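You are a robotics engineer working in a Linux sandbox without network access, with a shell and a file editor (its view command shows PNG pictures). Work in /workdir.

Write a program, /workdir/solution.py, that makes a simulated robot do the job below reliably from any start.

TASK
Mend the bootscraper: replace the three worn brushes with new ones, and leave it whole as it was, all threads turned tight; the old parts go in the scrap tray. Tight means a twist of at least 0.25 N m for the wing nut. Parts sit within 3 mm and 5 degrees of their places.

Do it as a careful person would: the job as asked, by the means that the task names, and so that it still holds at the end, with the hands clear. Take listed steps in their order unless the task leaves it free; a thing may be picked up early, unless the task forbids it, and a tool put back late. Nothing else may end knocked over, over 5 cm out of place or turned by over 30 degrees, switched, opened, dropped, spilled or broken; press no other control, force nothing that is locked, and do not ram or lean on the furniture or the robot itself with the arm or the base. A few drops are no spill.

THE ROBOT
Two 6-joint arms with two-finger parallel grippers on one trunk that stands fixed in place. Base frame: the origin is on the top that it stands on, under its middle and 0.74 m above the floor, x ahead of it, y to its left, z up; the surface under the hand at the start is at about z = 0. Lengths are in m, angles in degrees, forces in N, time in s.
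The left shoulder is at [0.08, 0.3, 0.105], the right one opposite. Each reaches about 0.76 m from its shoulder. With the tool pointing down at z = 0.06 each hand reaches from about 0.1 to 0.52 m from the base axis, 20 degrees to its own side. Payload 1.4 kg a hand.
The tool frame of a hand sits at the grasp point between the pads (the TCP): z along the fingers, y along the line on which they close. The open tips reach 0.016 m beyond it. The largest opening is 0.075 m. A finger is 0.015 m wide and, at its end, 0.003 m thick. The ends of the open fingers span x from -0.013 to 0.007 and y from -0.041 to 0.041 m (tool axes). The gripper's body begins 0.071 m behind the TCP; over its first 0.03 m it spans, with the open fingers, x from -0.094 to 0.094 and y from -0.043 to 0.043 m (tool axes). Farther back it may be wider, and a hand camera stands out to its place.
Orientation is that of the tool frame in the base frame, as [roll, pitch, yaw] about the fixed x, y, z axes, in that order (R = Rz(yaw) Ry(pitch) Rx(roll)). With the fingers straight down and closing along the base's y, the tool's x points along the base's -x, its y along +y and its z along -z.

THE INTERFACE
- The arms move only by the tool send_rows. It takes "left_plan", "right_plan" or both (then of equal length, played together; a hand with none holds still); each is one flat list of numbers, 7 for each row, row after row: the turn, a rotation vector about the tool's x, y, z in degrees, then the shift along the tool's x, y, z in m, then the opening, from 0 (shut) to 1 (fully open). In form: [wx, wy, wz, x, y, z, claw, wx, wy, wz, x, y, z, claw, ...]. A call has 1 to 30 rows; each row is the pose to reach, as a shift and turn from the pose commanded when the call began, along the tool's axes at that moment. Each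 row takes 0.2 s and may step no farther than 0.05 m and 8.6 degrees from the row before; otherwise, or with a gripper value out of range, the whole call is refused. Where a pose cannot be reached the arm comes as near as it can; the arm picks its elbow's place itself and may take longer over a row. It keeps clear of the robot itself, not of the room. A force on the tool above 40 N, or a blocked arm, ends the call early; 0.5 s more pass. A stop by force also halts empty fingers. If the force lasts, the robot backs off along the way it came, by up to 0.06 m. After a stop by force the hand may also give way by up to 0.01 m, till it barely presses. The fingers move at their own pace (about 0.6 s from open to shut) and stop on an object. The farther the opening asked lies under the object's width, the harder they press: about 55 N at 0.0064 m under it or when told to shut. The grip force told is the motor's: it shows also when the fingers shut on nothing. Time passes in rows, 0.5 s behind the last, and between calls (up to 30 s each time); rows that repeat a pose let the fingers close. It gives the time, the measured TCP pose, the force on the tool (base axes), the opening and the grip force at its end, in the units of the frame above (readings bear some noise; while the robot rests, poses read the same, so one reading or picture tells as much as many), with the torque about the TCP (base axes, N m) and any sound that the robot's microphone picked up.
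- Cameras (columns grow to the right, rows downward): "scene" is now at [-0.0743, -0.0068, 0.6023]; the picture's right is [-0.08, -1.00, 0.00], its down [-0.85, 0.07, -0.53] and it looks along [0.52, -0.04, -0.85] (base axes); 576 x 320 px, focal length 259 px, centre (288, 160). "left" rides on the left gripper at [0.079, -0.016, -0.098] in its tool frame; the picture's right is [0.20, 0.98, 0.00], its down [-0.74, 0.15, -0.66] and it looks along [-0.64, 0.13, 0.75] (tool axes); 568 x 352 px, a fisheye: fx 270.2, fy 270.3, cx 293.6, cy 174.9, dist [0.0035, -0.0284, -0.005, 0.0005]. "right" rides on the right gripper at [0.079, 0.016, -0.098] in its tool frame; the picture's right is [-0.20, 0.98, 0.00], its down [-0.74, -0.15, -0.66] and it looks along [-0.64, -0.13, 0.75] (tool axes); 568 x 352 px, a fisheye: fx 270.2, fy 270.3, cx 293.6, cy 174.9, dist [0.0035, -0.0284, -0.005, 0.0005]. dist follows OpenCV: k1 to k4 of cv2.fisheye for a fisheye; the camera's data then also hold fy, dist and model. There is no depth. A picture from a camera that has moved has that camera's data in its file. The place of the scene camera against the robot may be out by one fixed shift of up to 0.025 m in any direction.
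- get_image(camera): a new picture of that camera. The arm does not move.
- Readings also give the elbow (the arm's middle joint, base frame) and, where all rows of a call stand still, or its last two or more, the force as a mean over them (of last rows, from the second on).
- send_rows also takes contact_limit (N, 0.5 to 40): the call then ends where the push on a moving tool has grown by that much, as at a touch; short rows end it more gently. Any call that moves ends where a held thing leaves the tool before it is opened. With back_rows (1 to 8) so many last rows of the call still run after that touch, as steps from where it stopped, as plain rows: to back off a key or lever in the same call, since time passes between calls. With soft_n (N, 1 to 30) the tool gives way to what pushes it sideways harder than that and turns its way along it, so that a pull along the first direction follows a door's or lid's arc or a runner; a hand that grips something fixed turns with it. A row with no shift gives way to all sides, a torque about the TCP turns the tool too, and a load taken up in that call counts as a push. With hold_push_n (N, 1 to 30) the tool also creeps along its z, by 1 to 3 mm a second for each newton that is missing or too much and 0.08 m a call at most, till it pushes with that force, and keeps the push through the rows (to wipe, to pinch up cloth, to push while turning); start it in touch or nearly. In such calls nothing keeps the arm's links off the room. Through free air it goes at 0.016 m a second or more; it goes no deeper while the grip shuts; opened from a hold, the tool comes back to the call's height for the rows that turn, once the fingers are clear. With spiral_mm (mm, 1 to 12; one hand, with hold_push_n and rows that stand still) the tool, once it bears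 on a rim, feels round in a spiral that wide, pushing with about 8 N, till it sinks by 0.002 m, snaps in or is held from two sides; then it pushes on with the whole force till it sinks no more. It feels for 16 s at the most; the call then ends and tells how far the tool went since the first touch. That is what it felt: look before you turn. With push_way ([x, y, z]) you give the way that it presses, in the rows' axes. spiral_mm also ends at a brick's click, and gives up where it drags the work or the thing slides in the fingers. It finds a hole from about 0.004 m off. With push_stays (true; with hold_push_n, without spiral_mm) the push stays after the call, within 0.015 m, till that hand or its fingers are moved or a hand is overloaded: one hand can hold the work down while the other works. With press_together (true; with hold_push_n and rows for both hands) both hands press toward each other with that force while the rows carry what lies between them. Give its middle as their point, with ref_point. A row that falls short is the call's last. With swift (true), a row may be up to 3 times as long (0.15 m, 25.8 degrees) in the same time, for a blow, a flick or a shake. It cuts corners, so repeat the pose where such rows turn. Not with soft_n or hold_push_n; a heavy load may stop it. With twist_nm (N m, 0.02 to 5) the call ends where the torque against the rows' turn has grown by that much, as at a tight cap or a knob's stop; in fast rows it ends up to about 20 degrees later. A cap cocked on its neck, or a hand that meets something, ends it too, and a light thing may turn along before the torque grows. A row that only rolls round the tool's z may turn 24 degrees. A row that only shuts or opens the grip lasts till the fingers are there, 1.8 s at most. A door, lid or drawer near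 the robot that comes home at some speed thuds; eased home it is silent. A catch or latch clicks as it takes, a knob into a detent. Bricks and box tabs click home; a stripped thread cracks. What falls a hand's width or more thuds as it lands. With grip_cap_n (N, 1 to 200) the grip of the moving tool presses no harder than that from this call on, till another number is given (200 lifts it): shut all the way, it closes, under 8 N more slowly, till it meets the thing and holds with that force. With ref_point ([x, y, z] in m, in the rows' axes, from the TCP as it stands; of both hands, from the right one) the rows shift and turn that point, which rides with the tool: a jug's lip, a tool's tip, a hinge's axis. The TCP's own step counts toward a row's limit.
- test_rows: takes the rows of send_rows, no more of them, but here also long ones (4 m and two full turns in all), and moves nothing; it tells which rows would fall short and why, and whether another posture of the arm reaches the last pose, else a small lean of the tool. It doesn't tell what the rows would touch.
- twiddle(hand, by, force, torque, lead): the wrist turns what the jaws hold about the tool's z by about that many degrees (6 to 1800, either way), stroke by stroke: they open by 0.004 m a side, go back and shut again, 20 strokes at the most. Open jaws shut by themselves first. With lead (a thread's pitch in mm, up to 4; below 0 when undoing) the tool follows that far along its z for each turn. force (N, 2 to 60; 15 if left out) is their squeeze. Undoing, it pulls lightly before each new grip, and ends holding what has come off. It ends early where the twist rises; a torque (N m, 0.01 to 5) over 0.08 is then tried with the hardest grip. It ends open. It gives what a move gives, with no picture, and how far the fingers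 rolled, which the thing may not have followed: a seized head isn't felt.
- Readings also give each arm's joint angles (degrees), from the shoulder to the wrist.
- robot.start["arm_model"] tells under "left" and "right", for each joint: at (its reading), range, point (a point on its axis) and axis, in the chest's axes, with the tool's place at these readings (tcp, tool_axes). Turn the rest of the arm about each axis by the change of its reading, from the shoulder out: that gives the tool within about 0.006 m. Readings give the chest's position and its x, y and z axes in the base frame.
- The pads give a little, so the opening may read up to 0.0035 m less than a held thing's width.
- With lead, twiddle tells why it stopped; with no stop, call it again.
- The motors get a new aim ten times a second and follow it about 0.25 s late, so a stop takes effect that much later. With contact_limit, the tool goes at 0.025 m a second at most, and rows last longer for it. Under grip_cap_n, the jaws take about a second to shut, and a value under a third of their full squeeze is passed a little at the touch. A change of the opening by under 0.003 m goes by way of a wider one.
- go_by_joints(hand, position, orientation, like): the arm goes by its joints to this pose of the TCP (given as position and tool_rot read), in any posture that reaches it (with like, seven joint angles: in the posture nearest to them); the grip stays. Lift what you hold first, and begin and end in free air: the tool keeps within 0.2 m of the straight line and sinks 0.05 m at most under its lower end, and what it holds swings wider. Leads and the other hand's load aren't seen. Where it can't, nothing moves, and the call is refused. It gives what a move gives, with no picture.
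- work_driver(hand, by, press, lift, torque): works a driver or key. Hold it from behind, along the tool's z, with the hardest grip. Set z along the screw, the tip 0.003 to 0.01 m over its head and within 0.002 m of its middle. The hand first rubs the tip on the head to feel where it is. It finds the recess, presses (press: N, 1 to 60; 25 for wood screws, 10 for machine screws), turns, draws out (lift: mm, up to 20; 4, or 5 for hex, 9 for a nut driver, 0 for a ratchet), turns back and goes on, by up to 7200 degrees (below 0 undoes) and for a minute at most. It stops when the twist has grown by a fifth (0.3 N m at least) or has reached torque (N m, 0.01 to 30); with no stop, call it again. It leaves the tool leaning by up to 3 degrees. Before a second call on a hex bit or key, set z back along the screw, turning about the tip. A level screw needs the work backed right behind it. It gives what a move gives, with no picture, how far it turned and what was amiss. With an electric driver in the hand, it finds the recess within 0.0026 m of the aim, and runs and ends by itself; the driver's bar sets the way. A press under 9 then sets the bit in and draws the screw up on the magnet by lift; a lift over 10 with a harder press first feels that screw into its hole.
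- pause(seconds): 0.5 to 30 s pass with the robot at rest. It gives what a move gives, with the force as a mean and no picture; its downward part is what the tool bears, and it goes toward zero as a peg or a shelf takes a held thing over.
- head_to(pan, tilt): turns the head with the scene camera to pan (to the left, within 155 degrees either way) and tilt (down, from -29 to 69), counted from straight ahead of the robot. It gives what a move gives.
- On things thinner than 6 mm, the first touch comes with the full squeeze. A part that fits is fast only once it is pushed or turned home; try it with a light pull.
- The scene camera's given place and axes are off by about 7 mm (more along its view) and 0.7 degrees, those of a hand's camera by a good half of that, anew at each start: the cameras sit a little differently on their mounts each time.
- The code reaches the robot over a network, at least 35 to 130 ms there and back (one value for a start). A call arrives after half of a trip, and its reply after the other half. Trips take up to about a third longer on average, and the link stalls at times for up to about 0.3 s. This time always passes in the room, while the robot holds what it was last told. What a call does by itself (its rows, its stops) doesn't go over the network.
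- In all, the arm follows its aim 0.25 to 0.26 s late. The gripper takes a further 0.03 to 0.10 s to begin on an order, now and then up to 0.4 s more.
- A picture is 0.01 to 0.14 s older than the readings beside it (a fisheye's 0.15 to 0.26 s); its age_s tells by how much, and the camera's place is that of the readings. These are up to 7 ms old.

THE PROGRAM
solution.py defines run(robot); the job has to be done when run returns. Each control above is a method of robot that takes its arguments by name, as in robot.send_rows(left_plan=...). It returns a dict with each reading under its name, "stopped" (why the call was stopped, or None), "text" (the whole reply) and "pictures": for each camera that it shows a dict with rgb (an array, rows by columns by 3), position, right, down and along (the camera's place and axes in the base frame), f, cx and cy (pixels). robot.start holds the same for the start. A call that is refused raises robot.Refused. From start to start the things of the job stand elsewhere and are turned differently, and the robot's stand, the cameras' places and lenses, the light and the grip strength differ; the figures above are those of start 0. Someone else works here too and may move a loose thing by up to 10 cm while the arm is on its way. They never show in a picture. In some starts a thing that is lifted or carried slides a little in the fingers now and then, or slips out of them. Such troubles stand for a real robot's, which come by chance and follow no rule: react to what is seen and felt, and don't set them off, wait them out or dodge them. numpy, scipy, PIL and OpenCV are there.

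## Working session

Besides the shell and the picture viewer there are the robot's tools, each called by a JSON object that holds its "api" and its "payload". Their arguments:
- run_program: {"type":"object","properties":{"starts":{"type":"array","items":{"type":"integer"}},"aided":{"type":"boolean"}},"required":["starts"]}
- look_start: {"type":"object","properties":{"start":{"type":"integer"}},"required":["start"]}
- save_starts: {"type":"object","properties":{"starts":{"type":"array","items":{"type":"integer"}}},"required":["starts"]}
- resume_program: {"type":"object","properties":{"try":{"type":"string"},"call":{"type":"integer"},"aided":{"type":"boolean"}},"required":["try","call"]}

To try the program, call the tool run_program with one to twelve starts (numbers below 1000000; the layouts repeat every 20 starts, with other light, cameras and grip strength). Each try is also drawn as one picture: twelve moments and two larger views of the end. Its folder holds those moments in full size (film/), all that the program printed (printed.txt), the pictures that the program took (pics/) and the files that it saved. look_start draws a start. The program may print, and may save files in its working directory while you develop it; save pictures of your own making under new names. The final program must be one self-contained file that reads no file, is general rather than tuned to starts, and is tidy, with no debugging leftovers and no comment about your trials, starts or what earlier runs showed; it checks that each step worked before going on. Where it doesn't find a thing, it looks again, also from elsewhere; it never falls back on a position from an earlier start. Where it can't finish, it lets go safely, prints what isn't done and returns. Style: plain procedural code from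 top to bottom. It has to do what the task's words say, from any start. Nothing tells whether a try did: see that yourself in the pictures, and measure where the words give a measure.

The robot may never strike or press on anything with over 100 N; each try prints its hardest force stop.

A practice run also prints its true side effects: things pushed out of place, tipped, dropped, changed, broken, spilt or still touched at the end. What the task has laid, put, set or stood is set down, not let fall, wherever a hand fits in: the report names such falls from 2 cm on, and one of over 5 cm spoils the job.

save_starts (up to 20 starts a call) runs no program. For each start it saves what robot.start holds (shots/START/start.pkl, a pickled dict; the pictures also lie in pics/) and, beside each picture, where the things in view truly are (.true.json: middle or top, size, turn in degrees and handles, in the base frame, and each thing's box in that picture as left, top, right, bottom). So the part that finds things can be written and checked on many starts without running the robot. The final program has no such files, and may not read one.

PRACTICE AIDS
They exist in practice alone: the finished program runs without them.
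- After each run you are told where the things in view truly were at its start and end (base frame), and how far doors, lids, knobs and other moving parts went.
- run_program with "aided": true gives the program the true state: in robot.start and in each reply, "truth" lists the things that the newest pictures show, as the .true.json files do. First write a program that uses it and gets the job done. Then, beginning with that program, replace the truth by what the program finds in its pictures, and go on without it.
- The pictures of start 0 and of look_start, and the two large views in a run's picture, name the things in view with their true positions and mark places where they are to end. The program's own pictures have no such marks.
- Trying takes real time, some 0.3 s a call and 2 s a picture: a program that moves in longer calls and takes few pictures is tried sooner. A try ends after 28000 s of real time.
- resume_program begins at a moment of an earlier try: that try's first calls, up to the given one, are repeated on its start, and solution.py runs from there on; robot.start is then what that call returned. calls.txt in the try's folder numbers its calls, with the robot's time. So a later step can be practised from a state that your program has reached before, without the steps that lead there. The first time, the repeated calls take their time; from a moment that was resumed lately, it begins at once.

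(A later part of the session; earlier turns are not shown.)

```bash
cd /workdir; ls; ls dev; wc -l dev/*.py; cat dev/build.sh
```

```text
dev
pics
runs
shots
solution.py
start0
V.npy
a_geom.py
b_vision.py
build.sh
c_arm.py
c_parts.py
d_track.py
dims.py
e_move.py
ed.py
f_find.py
f_search.py
fits.pkl
fits2.pkl
g_handle.py
h_job.py
kin.py
mkres.py
mock.py
mock2.py
mocks.sh
mont.py
old
ov.py
replay.py
sol.py
t_b2.py
t_b3.py
t_ba.py
t_ba_collect.py
t_batch.py
t_cal.py
t_cal2.py
t_cal3.py
t_collect.py
t_dbg.py
t_ends.py
t_h2.py
t_hole.py
t_hunch.py
t_lag.py
t_load.py
t_loc.py
t_loc2.py
t_nut.py
t_nutcrop.py
t_nutviews.py
t_rail.py
t_survey.py
t_table.py
t_tint.py
t_tuft.py
t_up.py
t_way.py
view.py
vis0.py
vis1.py
x1.py
x2.py
x3.py
x4.py
x5.py
x6.py
x7.py
x8.py
x9.py
x_none.py
z_debug.py
    93 dev/a_geom.py
   315 dev/b_vision.py
    82 dev/c_arm.py
    53 dev/c_parts.py
   240 dev/d_track.py
    23 dev/dims.py
   332 dev/e_move.py
     4 dev/ed.py
   164 dev/f_find.py
   184 dev/f_search.py
   352 dev/g_handle.py
   188 dev/h_job.py
    42 dev/kin.py
    28 dev/mkres.py
    80 dev/mock.py
    25 dev/mock2.py
    16 dev/mont.py
    21 dev/ov.py
    19 dev/replay.py
  2100 dev/sol.py
     4 dev/t_b2.py
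     3 dev/t_b3.py
    51 dev/t_ba.py
    11 dev/t_ba_collect.py
    58 dev/t_batch.py
    41 dev/t_cal.py
     9 dev/t_cal2.py
     6 dev/t_cal3.py
    31 dev/t_collect.py
     9 dev/t_dbg.py
     4 dev/t_ends.py
     5 dev/t_h2.py
    20 dev/t_hole.py
    25 dev/t_hunch.py
    13 dev/t_lag.py
    14 dev/t_load.py
    26 dev/t_loc.py
     7 dev/t_loc2.py
    22 dev/t_nut.py
    14 dev/t_nutcrop.py
    11 dev/t_nutviews.py
     9 dev/t_rail.py
    17 dev/t_survey.py
     9 dev/t_table.py
    11 dev/t_tint.py
    11 dev/t_tuft.py
    24 dev/t_up.py
     1 dev/t_way.py
    21 dev/view.py
    46 dev/vis0.py
   139 dev/vis1.py
    25 dev/x1.py
    33 dev/x2.py
    49 dev/x3.py
    37 dev/x4.py
     2 dev/x5.py
    30 dev/x6.py
    24 dev/x7.py
    48 dev/x8.py
    20 dev/x9.py
     1 dev/x_none.py
    77 dev/z_debug.py
  5379 total
#!/bin/bash
cd /workdir/dev; cat a_geom.py b_vision.py c_parts.py c_arm.py d_track.py e_move.py f_find.py f_search.py g_handle.py h_job.py "$@" z_debug.py > ../solution.py; cp ../solution.py sol.py; python3 -c "import sol"
```

```bash
cd /workdir/dev; cat a_geom.py b_vision.py c_parts.py c_arm.py
```

```text
import cv2
import numpy as np
from scipy.spatial import ConvexHull
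from scipy.spatial.transform import Rotation
from scipy.special import expit

inv = np.linalg.inv
norm = np.linalg.norm
rad = np.radians


class Trouble(Exception):
    """A step went wrong and may be tried again."""


class Missing(Exception):
    """The job cannot go on."""


# ---------------------------------------------------------------- geometry

def rot(vector):
    return cv2.Rodrigues(np.asarray(vector, float))[0]


def rotvec(R):
    return Rotation.from_matrix(R).as_rotvec()


def pose(R=np.eye(3), p=(0, 0, 0)):
    T = np.eye(4)
    T[:3, :3], T[:3, 3] = R, p
    return T


def shift(x=0.0, y=0.0, z=0.0):
    return pose(p=(x, y, z))


def turn(x=0.0, y=0.0, z=0.0):
    return pose(rot(rad([x, y, z])))


def pose_from(position, angles):
    return shift(*position) @ turn(z=angles[2]) @ turn(y=angles[1]) @ turn(x=angles[0])


def apply(T, points):
    return np.asarray(points, float) @ T[:3, :3].T + T[:3, 3]


def nudge(six):
    return pose(rot(six[3:]), six[:3])


def unnudge(T):
    return np.r_[T[:3, 3], rotvec(T[:3, :3])]


def cross_matrix(v):
    return np.array([[0, -v[2], v[1]], [v[2], 0, -v[0]], [-v[1], v[0], 0]])


def wrap(degrees, period=360):
    return (degrees + period / 2) % period - period / 2


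def heading(T):
    return np.degrees(np.arctan2(T[1, 0], T[0, 0]))


def flat(T):
    """The upright pose on the table under T."""
    return shift(*T[:2, 3]) @ turn(z=heading(T))


def tilt_of(T):
    return np.degrees(np.arccos(np.clip(T[2, 2], -1, 1)))


def down(x=0.0, y=0.0, z=0.0, yaw=0.0, lean=0.0):
    """Tool pose with the fingers down; they lean towards yaw, away from the camera."""
    return shift(x, y, z) @ turn(z=yaw) @ turn(y=180 - lean)


def blend(A, B, t):
    return pose(A[:3, :3] @ rot(t * rotvec(A[:3, :3].T @ B[:3, :3])), A[:3, 3] + t * (B[:3, 3] - A[:3, 3]))


def apart(A, B):
    """Distance in m and angle in degrees between two poses."""
    return norm(A[:3, 3] - B[:3, 3]), np.degrees(norm(rotvec(A[:3, :3].T @ B[:3, :3])))


# ---------------------------------------------------------------- pictures

TABLE, GREY, WOOD, BLUE, GREEN, TUFTS, RED, DARK, BROWN, WORN, STEEL, UNKNOWN = range(12)


def pixels(pic, X):
    """Points in the camera's frame to pixels."""
    r = np.hypot(X[:, 0], X[:, 1]) + 1e-12
    if "dist" in pic:
        th = np.arctan2(r, X[:, 2])
        s = th * np.polyval([*pic["dist"][::-1], 1], th * th) / r
    else:
        s = 1 / np.maximum(X[:, 2], 1e-3)
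    return np.c_[pic["cx"] + pic["f"] * s * X[:, 0], pic["cy"] + pic.get("fy", pic["f"]) * s * X[:, 1]]


def rays(pic, uv):
    """Pixels to unit directions in the camera's frame."""
    x = (uv[:, 0] - pic["cx"]) / pic["f"]
    y = (uv[:, 1] - pic["cy"]) / pic.get("fy", pic["f"])
    r = np.hypot(x, y) + 1e-12
    th = np.arctan(r)
    if "dist" in pic:
        for _ in range(7):
            th = r / np.polyval([*pic["dist"][::-1], 1], th * th)
    return np.c_[np.sin(th) * x / r, np.sin(th) * y / r, np.cos(th)]


def classify(pic):
    """Add soft colour maps to a picture, balanced so that the table is grey."""
    img = cv2.GaussianBlur(pic["rgb"].astype(np.float32), (0, 0), 0.7)
    logs = np.log(img + 6)
    a, b, light = logs[..., 0] - logs[..., 1], logs[..., 2] - logs[..., 1], img.mean(2)
    bright = light > np.percentile(light, 65)
    grey = bright & (np.abs(a + 0.1) < 0.2) & (np.abs(b + 0.04) < 0.12)
    grey = grey if grey.sum() > 500 else bright
    counts, a_bins, b_bins = np.histogram2d(a[grey], b[grey], bins=(70, 60), range=((-0.35, 0.35), (-0.3, 0.3)))
    i, j = np.unravel_index(cv2.GaussianBlur(counts, (0, 0), 2).argmax(), counts.shape)
    a, b, light = a - a_bins[i] - 0.005, b - b_bins[j] - 0.005, light / np.median(light[grey])
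    tan, off_tan = 0.45 * a - 0.89 * b, 0.89 * a + 0.45 * b
    maps = {WOOD: expit((tan - 0.17) / 0.035) * expit((0.3 - off_tan) / 0.05) * expit((off_tan + 0.22) / 0.05),
            BLUE: expit((b - 0.27) / 0.05) * expit(-(a + 0.03) / 0.05),
            GREEN: expit((-a - 0.4) / 0.07) * expit((-b - 0.1) / 0.07),
            RED: expit((a - 0.5) / 0.07) * expit((b + 0.25) / 0.05)}
    plain = np.prod([1 - m for m in maps.values()], 0)
    maps[DARK] = plain * expit((0.58 - light) / 0.06)
    maps[TABLE] = plain - maps[DARK]
    maps[GREY] = expit((0.085 - np.hypot(a, b)) / 0.01)
    maps[BROWN] = expit((tan - 0.075) / 0.018) * (1 - maps[RED]) * (1 - maps[GREEN])
    maps[WORN] = np.maximum(maps[BROWN], plain * expit((0.45 - light) / 0.05))
    a, b = (cv2.GaussianBlur(v, (0, 0), 0.8) for v in (a, b))
    unusual = np.hypot(*(v - cv2.medianBlur(np.uint8(np.clip(250 * v + 128, 0, 255)), 61) / 250 + 0.51 for v in (a, b)))
    maps[STEEL] = (expit((unusual - 0.03) / 0.006) * expit((0.15 - np.hypot(a, b - 0.08)) / 0.015)
                   * expit((b - 0.5 * a + 0.02) / 0.015) * expit((light - 0.3) / 0.03))
    maps[TUFTS] = np.log(maps[GREEN] * img[..., 1] + 20)
    pic.update(img=img, hidden=np.zeros(light.shape, bool), maps={k: m.astype(np.float32) for k, m in maps.items()})
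    return pic


def sample(image, uv):
    uv = uv.astype(np.float32)
    return cv2.remap(image, uv[..., 0], uv[..., 1], cv2.INTER_LINEAR, borderMode=cv2.BORDER_REPLICATE)


def sample_maps(pic, colours, uv, blur=0):
    values = np.zeros(uv.shape[:2], np.float32)
    for colour in np.unique(colours):
        image = cv2.GaussianBlur(pic["maps"][colour], (0, 0), blur) if blur else pic["maps"][colour]
        values[colours == colour] = sample(image, uv[colours == colour])
    return values


def in_view(pic, X):
    """Which points (camera frame) lie in the picture and not behind the fingers."""
    uv = pixels(pic, X)
    height, width = pic["hidden"].shape
    ok = (uv[:, 0] > 4) & (uv[:, 0] < width - 5) & (uv[:, 1] > 4) & (uv[:, 1] < height - 5) & (X[:, 2] > 0.005)
    ok[ok] = ~pic["hidden"][uv[ok, 1].astype(int), uv[ok, 0].astype(int)]
    return ok


# ---------------------------------------------------------------- fitting shapes to pictures

def box(x, y, z, colour, radius=0.0):
    """A coloured box. Its edges are matched to pictures if their radius is given."""
    return np.array([min(x), min(y), min(z)]), np.array([max(x), max(y), max(z)]), colour, radius


def moved(T, boxes):
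    """Upright boxes around these, once shifted and turned."""
    return [box(*apply(T, cloud([b], 9)).T, b[2], b[3]) for b in boxes]


def cloud(boxes, spacing=0.014):
    """Points all through these boxes."""
    grids = [np.meshgrid(*(np.linspace(a, b, int((b - a) / spacing) + 2) for a, b in zip(*box[:2]))) for box in boxes]
    return np.concatenate([np.stack(grid, -1).reshape(-1, 3) for grid in grids])


def cast(scene, directions):
    """Distance and colour of the first box that each ray from the camera meets."""
    depth, colour = np.full(len(directions), 9.0), np.full(len(directions), TABLE)
    for T, boxes in scene:
        back = inv(T)
        d = back[:3, :3] @ directions.T
        d[np.abs(d) < 1e-9] = 1e-9
        for low, high, kind, _ in boxes:
            a, b = (low - back[:3, 3])[:, None] / d, (high - back[:3, 3])[:, None] / d
            near, far = np.minimum(a, b).max(0), np.maximum(a, b).min(0)
            hit = (near < far) & (near > 0) & (near < depth)
            depth[hit], colour[hit] = near[hit], kind
    return depth, colour


def edge_normals(pic, T, points, directions):
    along = pixels(pic, apply(T, points + 1e-4 * directions)) - pixels(pic, apply(T, points))
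    return along[:, ::-1] * [1, -1] / (norm(along, axis=1)[:, None] + 1e-12)


def in_sight(pic, scene, X):
    distance = norm(X, axis=1)
    return in_view(pic, X) & (cast(scene, X / distance[:, None])[0] > distance - 0.0005)


def outline(pic, T, boxes, others):
    """Visible points on box edges where the colour changes: points, outward normals, inner colour."""
    edges = []
    for low, high, colour, radius in boxes:
        for axis in range(3) if radius else ():
            for first, second in (-1, -1), (-1, 1), (1, -1), (1, 1):
                corner, along = np.roll([0, first, second], axis), np.eye(3)[axis]
                steps = ticks((high - low)[axis] / 2 - 0.0015, 0.003)[:, None]
                points = (low + high + corner * (high - low)) / 2 + steps * along
                edges.append(np.c_[points, np.tile([*along, *corner, radius, colour], (len(steps), 1))])
    edges, scene = np.concatenate(edges), [(T, boxes), *others]
    edges = edges[in_sight(pic, scene, apply(T, edges[:, :3]))]
    points, along, corners, radii, colours = np.split(edges, [3, 6, 9, 10], 1)
    uv, normals, colours = pixels(pic, apply(T, points)), edge_normals(pic, T, points, along), colours[:, 0].astype(int)
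    a, far_a, b, far_b = (cast(scene, rays(pic, uv + k * normals))[1] for k in (-0.4, -3, 0.4, 3))
    flip = b == colours
    normals[flip] *= -1
    ok = (a != b) & (a == far_a) & (b == far_b) & ((a == colours) | flip) & (np.where(flip, a, b) != UNKNOWN)
    out = np.cross(along, points - inv(T)[:3, 3])
    out *= (np.sign((out * corners).sum(1)) / norm(out, axis=1))[:, None]
    return (points + radii * (out - corners))[ok], normals[ok], colours[ok]


TUFT = np.array([0.008, 0.0085, 0])
GAPS = np.array([TUFT * (i, j, 0) + (0, 0, 0.038) for i in range(-8, 9) for j in (-1, 0, 1)])
CELL = np.array([(a, b, 0) for a in np.arange(-2.5, 3) / 6 for b in np.arange(-2.5, 3) / 6])


def find_gaps(pic, T, scene):
    """Where the dark gaps between a new brush's tufts lie: points, weighted normals, places found, which are clear."""
    X = apply(T, (GAPS[:, None] + CELL * TUFT).reshape(-1, 3))
    seen = in_sight(pic, scene, X).reshape(len(GAPS), -1).all(1)
    light = sample(pic["maps"][TUFTS], pixels(pic, X).reshape(len(GAPS), -1, 2))
    uv, found = pixels(pic, apply(T, GAPS)), []
    for axis in 0, 1:
        step, normals = TUFT * np.eye(3)[axis], edge_normals(pic, T, GAPS, np.eye(3)[1 - axis])
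        wave = -light @ np.exp(2j * np.pi * CELL[:, axis]) / len(CELL)
        size = np.abs(((pixels(pic, apply(T, GAPS + step)) - uv) * normals).sum(1))
        places = pixels(pic, apply(T, GAPS + step * np.angle(wave)[:, None] / (2 * np.pi)))
        found.append([v[seen & (size > 7)] for v in (GAPS, normals * np.minimum(14 / size, 1)[:, None], places,
                                                     np.abs(wave) > 0.02)])
    return [np.concatenate(v) for v in zip(*found)]


def find_edges(pic, uv, normals, colours, reach):
    """Where each colour really ends along its normal, and whether such an end was found."""
    steps, rows = np.arange(-reach - 6, reach + 7), np.arange(len(uv))
    line = uv[:, None] + steps[None, :, None] * normals[:, None]
    share = sample_maps(pic, colours, line)
    fall = sum(share[:, 6 - k:-6 - k] - share[:, 6 + k:-6 + k] for k in (1, 2, 3)) / 3
    best = (fall * (1 - 0.3 * (steps[6:-6] / reach) ** 2)).argmax(1)
    profile = sample(pic["img"], line)[rows[:, None], best[:, None] + np.arange(13)]
    profile = np.einsum("ntk,nk->nt", profile, profile[:, 2:4].mean(1) - profile[:, 9:11].mean(1))
    slope = profile[:, :-2] - profile[:, 2:]
    peak = 3 + slope[:, 3:8].argmax(1)
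    before, at, after = slope[rows, peak - 1], slope[rows, peak], slope[rows, peak + 1]
    fine = np.clip(0.5 * (before - after) / np.minimum(before - 2 * at + after, -1e-3), -1, 1)
    found = uv + (best - reach + peak - 5 + fine)[:, None] * normals
    return found, (fall[rows, best] > 0.4) & (sample(pic["hidden"].astype(np.uint8), found[None])[0] == 0)


def slide_outline(pic, uv, normals, colours, reach):
    """Shift and turn an outline in the picture to where it matches best."""
    steps = np.arange(-reach, reach + 1, 3.0)
    shifts = np.array([(a, b) for a in steps for b in steps])
    middle, few, best = uv.mean(0), slice(None, None, len(uv) // 200 + 1), (-9, uv)
    for angle in rad(np.arange(-6, 7, 2)):
        turned = (uv - middle) @ rot([0, 0, angle])[:2, :2] + middle
        inner, outer = (sample_maps(pic, colours[few], (turned + k * normals)[few, None] + shifts, 2) for k in (-4, 4))
        score = (inner - outer).mean(0) * (1 - 0.15 * (shifts ** 2).sum(1) / reach ** 2)
        if score.max() > best[0]:
            best = score.max(), turned + shifts[score.argmax()]
    return best[1]


def align(pic, T, points, normals, found, prior, prior_info, scale):
    """Robust least squares: bring model points onto the found edges. Returns the pose and its information."""
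    for _ in range(5):
        uv = pixels(pic, apply(T, points))
        miss = ((found - uv) * normals).sum(1)
        J = np.stack([((pixels(pic, apply(T @ nudge(1e-5 * e), points)) - uv) * normals).sum(1) / 1e-5
                      for e in np.eye(6)], 1)
        weight = 1 / ((1 + (miss / scale) ** 2) * max(scale, 1.8)) ** 2
        info = J.T @ (J * weight[:, None]) + prior_info
        T = T @ nudge(np.linalg.solve(info, J.T @ (weight * miss) + prior_info @ unnudge(inv(T) @ prior)))
    return T, info


def fit(pic, prior, covariance, shape, gaps=None, start=None):
    """Fit a pose in the camera's frame to shape(T), the outline, and to gaps(T). Returns pose, covariance, share matched."""
    T, prior_info, rounds = prior if start is None else start, inv(covariance), [(4, 1.5), (3, 1), (3, 1), (3, 1)]
    points, normals, colours = shape(T)
    if len(points) >= 20 and (start is None or not gaps):
        uv, rounds = pixels(pic, apply(T, points)), [(10, 6), (7, 3)] + rounds
        spread = sum((pixels(pic, apply(T @ nudge(e), points)) - uv) ** 2 for e in np.linalg.cholesky(covariance).T)
        spread = np.sqrt(np.median(spread.sum(1)))
        if spread > 4 and start is None:
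            found = slide_outline(pic, uv, normals, colours, min(3 * int(spread), 45))
            T, _ = align(pic, T, np.r_[points, points], np.repeat(np.eye(2), len(points), 0), np.r_[found, found],
                         prior, prior_info, 20)
    for reach, scale in rounds:
        points, normals, colours = shape(T)
        matches = [gaps(T)] if gaps and reach < 5 else []
        if len(points):
            matches.append((points, normals, *find_edges(pic, pixels(pic, apply(T, points)), normals, colours, reach)))
        if sum(len(match[0]) for match in matches) < 20:
            return prior, covariance, 0.0
        points, normals, found, ok = map(np.concatenate, zip(*matches))
        T, info = align(pic, T, points[ok], normals[ok], found[ok], prior, prior_info, scale)
    miss = ((found - pixels(pic, apply(T, points))) * normals).sum(1)
    good = ok & (np.abs(miss) < 1.5)
    note_fit(pic, T, points, good)  #D
    return T, inv(info), good.mean()


# ---------------------------------------------------------------- searching pictures from above

def overhead(pic, image, xs, ys, z, unseen=0.0):
    """A picture's map laid onto the level plane at height z."""
    x, y = np.meshgrid(xs, ys)
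    X = apply(inv(pic["camera"]), np.c_[x.ravel(), y.ravel(), np.full(x.size, z)])
    values = sample(image, pixels(pic, X).reshape(*x.shape, 2))
    return np.where(in_view(pic, X).reshape(x.shape), values, np.float32(unseen))


def ticks(reach, cell):
    return cell * np.arange(-int(reach / cell), int(reach / cell) + 1)


def sweep(image, kernel):
    return cv2.filter2D(image, -1, kernel.astype(np.float32), borderType=cv2.BORDER_CONSTANT)


def spot(pics, marks, period, centre, radius, z, least):
    """Where things with these coloured boxes stand at height z: (score, pose), best first."""
    cell, band = 0.003 + radius / 400, 0.012
    size = max(norm(np.maximum(-low, high)[:2]) for low, high, _, _ in marks) + band
    xs, ys = centre[0] + ticks(radius + size, cell), centre[1] + ticks(radius + size, cell)
    maps = []
    for low, high, colour, _ in marks:
        colour = np.max([np.minimum(*(overhead(pic, pic["maps"][colour], xs, ys, z + end[2]) for end in (low, high)))
                         for pic in pics], 0)
        bare = np.min([overhead(pic, pic["maps"][TABLE], xs, ys, z + high[2], 9) for pic in pics], 0)
        maps.append((colour, colour + np.where(bare < 2, -0.5 * bare, 0.2).astype(np.float32)))
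    x, y = np.meshgrid(ticks(size, cell), ticks(size, cell))
    best, yaws = np.zeros((len(ys), len(xs))), np.zeros((len(ys), len(xs)))
    for yaw in range(-period // 2, period // 2, 4):
        local, score, total = apply(turn(z=-yaw), np.stack([x, y, 0 * x], -1))[..., :2], 0, 0
        for (low, high, _, _), (around, inside) in zip(marks, maps):
            outside = np.maximum(low[:2] - local, local - high[:2]).max(-1)
            kernel = np.clip(-outside / cell, -1, 1) * (np.abs(outside) < band)
            score = score + sweep(inside, kernel.clip(0, 1)) + sweep(around, kernel.clip(-1, 0))
            total += kernel.clip(0, 1).sum()
        yaws[score / total > best] = yaw
        best = np.maximum(best, score / total)
    x, y = np.meshgrid(xs, ys)
    best[np.hypot(x - centre[0], y - centre[1]) > radius] = 0
    found = []
    while best.max() > least:
        i = np.unravel_index(best.argmax(), best.shape)
        found.append((best[i], shift(x[i], y[i], z) @ turn(z=yaws[i])))
        local = apply(inv(found[-1][1]), np.stack([x, y, 0 * x], -1))
        best[(np.abs(local[..., 0]) < size + 0.03) & (np.abs(local[..., 1]) < 0.035)] = 0
    return found


HUB_TOP = 0.012


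def spot_nut(pic, centre, radius, z, least):
    """Where upright wing nuts stand, best first: a dark bore in a bright ring, and two wing tips that mirror the sky."""
    cell = 0.0005
    xs, ys = centre[0] + ticks(radius + 0.02, cell), centre[1] + ticks(radius + 0.02, cell)
    logs = np.log(pic["img"] + 6)
    light = overhead(pic, logs[..., 2], xs, ys, z + HUB_TOP)
    x, y = np.meshgrid(ticks(0.008, cell), ticks(0.008, cell))
    r, angle = np.hypot(x, y), np.degrees(np.arctan2(y, x))
    areas = [r < 0.004] + [(np.abs(r - 0.006) < 0.001) & (np.abs(wrap(angle - a)) < 30) for a in range(0, 360, 45)]
    bore, *ring = (sweep(light, area / area.sum()) for area in areas)
    score = ((np.min(ring, 0) + np.mean(ring, 0)) / 2 - bore) * (sweep(1.0 * (light == 0), r < 0.008) < 0.5)
    x, y = np.meshgrid(xs, ys)
    score[np.hypot(x - centre[0], y - centre[1]) > radius] = 0
    tint, found = cv2.GaussianBlur(logs[..., 2] - logs[..., 1], (0, 0), 2), []
    while score.max() > least and len(found) < 4:
        i = np.unravel_index(score.argmax(), score.shape)
        poses = [shift(x[i], y[i], z) @ turn(z=yaw) for yaw in range(-90, 90, 4)]
        tips = [apply(inv(pic["camera"]) @ T, [(0.0155, 0, 0.021), (-0.0155, 0, 0.021)]) for T in poses]
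        found.append((score[i], poses[sample(tint, np.array([pixels(pic, X) for X in tips])).sum(1).argmax()]))
        score[np.hypot(x - x[i], y - y[i]) < 0.02] = 0
    return found
# ---------------------------------------------------------------- the parts
# Each part has x along its length, and its origin under its middle or its hole.
# boxes: its shape; marks: what to search for; period: the turn after which it looks the same;
# entry: how far it sinks into its seat; way_in: shifts (mm), roll and pitch on its way there, which let the
# seat's sides guide it; the rest tells how it is held.

STUD_Y, STUD_TOP, SIDE_TOP, PITCH, THREAD = 0.1015, 0.099, 0.086, 0.00125, 0.008
SOLE_GRIP = dict(period=180, entry=0.014, width=0.04, opening=0.05, weight=1.0, middle=0.0, height=0.0085,
                 leans=(10, 20, 0, 30), offsets=(0, 0.02, -0.02, 0.035, -0.035), hover=0.05)
BASE = dict(kind="base", period=180, least=0.2, marks=[box((-0.105, 0.105), (-0.135, 0.135), (0.007, 0.007), BLUE)],
            boxes=[box((-0.1047, 0.1047), (-0.1347, 0.1347), (0.0017, 0.0077), BLUE, 0.003)]
            + [part for T in (turn(), turn(z=180)) for part in moved(T, [
                box((-0.095, 0.095), (0.115, 0.119), (0.008, 0.036), BLUE, 0.001),
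                box((-0.095, 0.095), (0.093, 0.115), (0.008, 0.022), BLUE),
                box((-0.086, 0.086), (0.05, 0.093), (0.008, 0.017), BLUE),
                box((-0.004, 0.004), (STUD_Y - 0.004, STUD_Y + 0.004), (0.008, STUD_TOP), UNKNOWN)])])
TRAY = dict(kind="tray", period=90, least=0.2, marks=[box((-0.112, 0.112), (-0.112, 0.112), (0.004, 0.03), RED)],
            boxes=[box((-0.112, 0.112), (-0.112, 0.112), (0, 0.004), RED)]
            + [part for yaw in (0, 90, 180, 270) for part in moved(turn(z=yaw), [
                box((-0.115, 0.115), (0.107, 0.115), (0, 0.035), RED)])])
NEW_BRUSH = dict(SOLE_GRIP, kind="new brush", marks=[box((-0.072, 0.072), (-0.017, 0.017), (0.022, 0.036), GREEN)],
                 way_in=[(-5, -4.5, 18, 8, 3.5), (-5, -4.5, 6, 8, 3.5), (3, -4.5, 6, 8, 3.5), (3, -4.5, 4, 8, 0),
                         (1, 3, 4, 8, 0), (1, 3, 1, 0, 0)], slides=(0, -0.003, 0.003, 0.006, 0.009),
                 boxes=[box((-0.092, 0.092), (-0.02, 0.02), (0, 0.014), WOOD, 0.0015),
                        box((-0.073, 0.073), (-0.018, 0.018), (0.014, 0.038), GREEN)])
WORN_BRUSH = dict(SOLE_GRIP, kind="worn brush", way_in=[], slides=(),
                  marks=[box((-0.085, 0.085), (-0.02, 0.02), (0.01, 0.03), WORN)],
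                  boxes=[box((-0.092, 0.092), (-0.02, 0.02), (0, 0.014), WORN),
                         box((-0.076, 0.076), (-0.02, 0.02), (0.014, 0.038), UNKNOWN)])
SIDE_BRUSH = dict(kind="side brush", period=360, entry=STUD_TOP - 0.022, width=0.056, opening=0.075, weight=2.5,
                  middle=-0.016, height=0.035, leans=(15, 20, 25, 30), offsets=(0, -0.02), hover=0.05,
                  way_in=[(0, -2.5, 22, 0, 0), (0, -2.5, 5, 0, 0)], slides=(0, 0.015, 0.03),
                  marks=[box((-0.088, 0.088), (-0.024, 0.012), (0.064, 0.064), WOOD),
                         box((-0.08, 0.08), (-0.044, -0.024), (0.06, 0.06), DARK)],
                  boxes=[box((-0.088, 0.088), (-0.024, 0.012), (0, 0.064), WOOD, 0.0016),
                         box((-0.08, 0.08), (-0.044, -0.024), (0.024, 0.062), DARK)])
NUT = dict(kind="nut", period=180, entry=STUD_TOP - SIDE_TOP - THREAD, width=0.0165, opening=0.075, weight=0.2,
           middle=0.0, height=0.009, leans=(10, 15, 20), offsets=(0,), hover=0.03, marks=[], way_in=[], slides=(),
           boxes=[box((-0.02, 0.02), (-0.012, 0.012), (0, 0.022), UNKNOWN)])

WING = np.array([(7.5, 1.5), (11, 1.5), (20, 15), (19.5, 20), (16.5, 22), (13, 20.5), (7.5, 11)]) / 1000
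NUT["solids"] = [(np.array([(side * x, y, z) for x, z in WING for y in (-0.0018, 0.0018)]), STEEL) for side in (-1, 1)] + [
    (np.array([(0.0083 * np.cos(a), 0.0083 * np.sin(a), z) for a in rad(range(0, 360, 30)) for z in (0, HUB_TOP)]), STEEL)]
for brush in NEW_BRUSH, WORN_BRUSH, SIDE_BRUSH:
    brush["solids"] = [(cloud([b], 9), BROWN if brush is WORN_BRUSH else b[2]) for b in brush["boxes"]]

SOLE_SEATS = [shift(x, 0, 0.008) @ turn(z=90) for x in (-0.062, 0, 0.062)]
SIDE_SEATS = {"left": shift(0, STUD_Y, 0.022), "right": shift(0, -STUD_Y, 0.022) @ turn(z=180)}
NUT_SEATS = {"left": shift(0, STUD_Y, SIDE_TOP) @ turn(z=90), "right": shift(0, -STUD_Y, SIDE_TOP) @ turn(z=90)}
TRAY_SEATS = [shift(0, y, 0.004) for y in (-0.062, 0, 0.062)]
SEATS = {"new brush": SOLE_SEATS, "worn brush": SOLE_SEATS, "side brush": SIDE_SEATS.values(), "nut": []}



# ---------------------------------------------------------------- the arms

SIDE = {"left": 1, "right": -1}
JOINTS = [0, 1, 3, 4, 5, 6]
OPEN = 0.075
BACKLASH = np.array([0.14, 0, 0, 0.03, 0.07, 0.04])          # degrees by which each joint trails its motor
FRICTION = np.array([0.24, 0.55, 0.58, 0.43, 0.38, 0.37])    # degrees by which each motor trails its aim
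DRAG = np.array([0, 1.6, 0.7, 0.7, 0, 0])                    # further degrees for each m of reach over 0.2
STIFFNESS = rad([80, 80, 80, 10, 10, 10])                    # N m per degree between aim and motor
GIVE = np.array([0, 0, 0, 0.47, 0.47, 0])                    # degrees per N m between motor and joint


def forward(arm, q):
    """Tool pose and Jacobian at joint angles q."""
    T, lines = arm["chest"], []
    for axis, point, angle in zip(arm["axes"], arm["points"], rad(q - arm["at"])):
        lines.append((T[:3, :3] @ axis, apply(T, point)))
        R = rot(axis * angle)
        T = T @ pose(R, point - R @ point)
    T = T @ arm["tool"]
    return T, np.array([[*(cross_matrix(a) @ (T[:3, 3] - p)), *a] for a, p in lines]).T


def inverse(arm, T, q=None):
    """Joint angles for a tool pose (near q, if given), and the degrees left to the nearest joint limit."""
    if q is None:
        out = bearing(arm, T)
        q = np.array([out * arm["axes"][0][2], 25, 76, 79, 90, wrap(heading(T @ turn(y=180)) - out) * arm["axes"][5][2]])
    for _ in range(30):
        now, J = forward(arm, q)
        miss = np.r_[T[:3, 3] - now[:3, 3], rotvec(T[:3, :3] @ now[:3, :3].T)]
        if np.abs(miss).max() < 2e-5:
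            return q, min((q - arm["range"][:, 0]).min(), (arm["range"][:, 1] - q).min())
        step = np.linalg.solve(J.T @ J + 1e-5 * np.eye(6), J.T @ miss)
        q = q + np.degrees(step * min(1, 0.4 / np.abs(step).max()))
    return q, -99.0


def bearing(arm, T):
    """The direction from the shoulder to T, in degrees."""
    x, y = T[:2, 3] - arm["points"][0][:2]
    return np.degrees(np.arctan2(y, x))


def reach(arm, T):
    """The level distance from the shoulder to T."""
    return norm(T[:2, 3] - arm["points"][0][:2])


def sag(arm, q):
    """The degrees by which the hand's weight bends the wrist beyond its motors."""
    T, J = forward(arm, q)
    weight = np.array([0, 0, -9.0])
    return GIVE * (J.T @ np.r_[weight, np.cross(-0.1 * T[:3, 2], weight)])


def new_arm(start, name):
    model = start["arm_model"][name]
    arm = {key: np.array(model[source], float)[JOINTS]
           for key, source in (("axes", "axis"), ("points", "point"), ("at", "at"), ("range", "range"))}
    arm["axes"] /= norm(arm["axes"], axis=1)[:, None]
    u, _, vt = np.linalg.svd(np.array(model["tool_axes"]).T)
    arm.update(name=name, side=SIDE[name], tool=pose(u @ vt, model["tcp"]), chest=shift(*start["chest position"]))
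    arm.update(motors=arm["at"], slack=np.zeros(6))
    take_readings(arm, start)
    arm.update(aim=arm["motors"], sent=arm["read"], opening=arm["gap"], jolted=False)
    return arm


def take_readings(arm, reply):
    name = arm["name"]
    arm["told"] = [[float(v) for v in reply[name + key]] for key in ("_position", "_tool_rot", "_joint angles")]
    arm["read"] = pose_from(*arm["told"][:2])
    motors = inverse(arm, arm["read"], np.array(arm["told"][2])[JOINTS])[0]
    arm.update(motors=motors, slack=np.clip(arm["slack"] + arm["motors"] - motors, -BACKLASH, BACKLASH))
    arm["q"] = motors + arm["slack"] + sag(arm, motors)
    arm["gap"] = reply[name + "_finger_gap"]
    arm["squeeze"] = reply[name + "_gripper_force"]
    arm["force"] = np.array(reply[name + "_ft_force"])
    arm["moment"] = np.array(reply[name + "_moment"])
```

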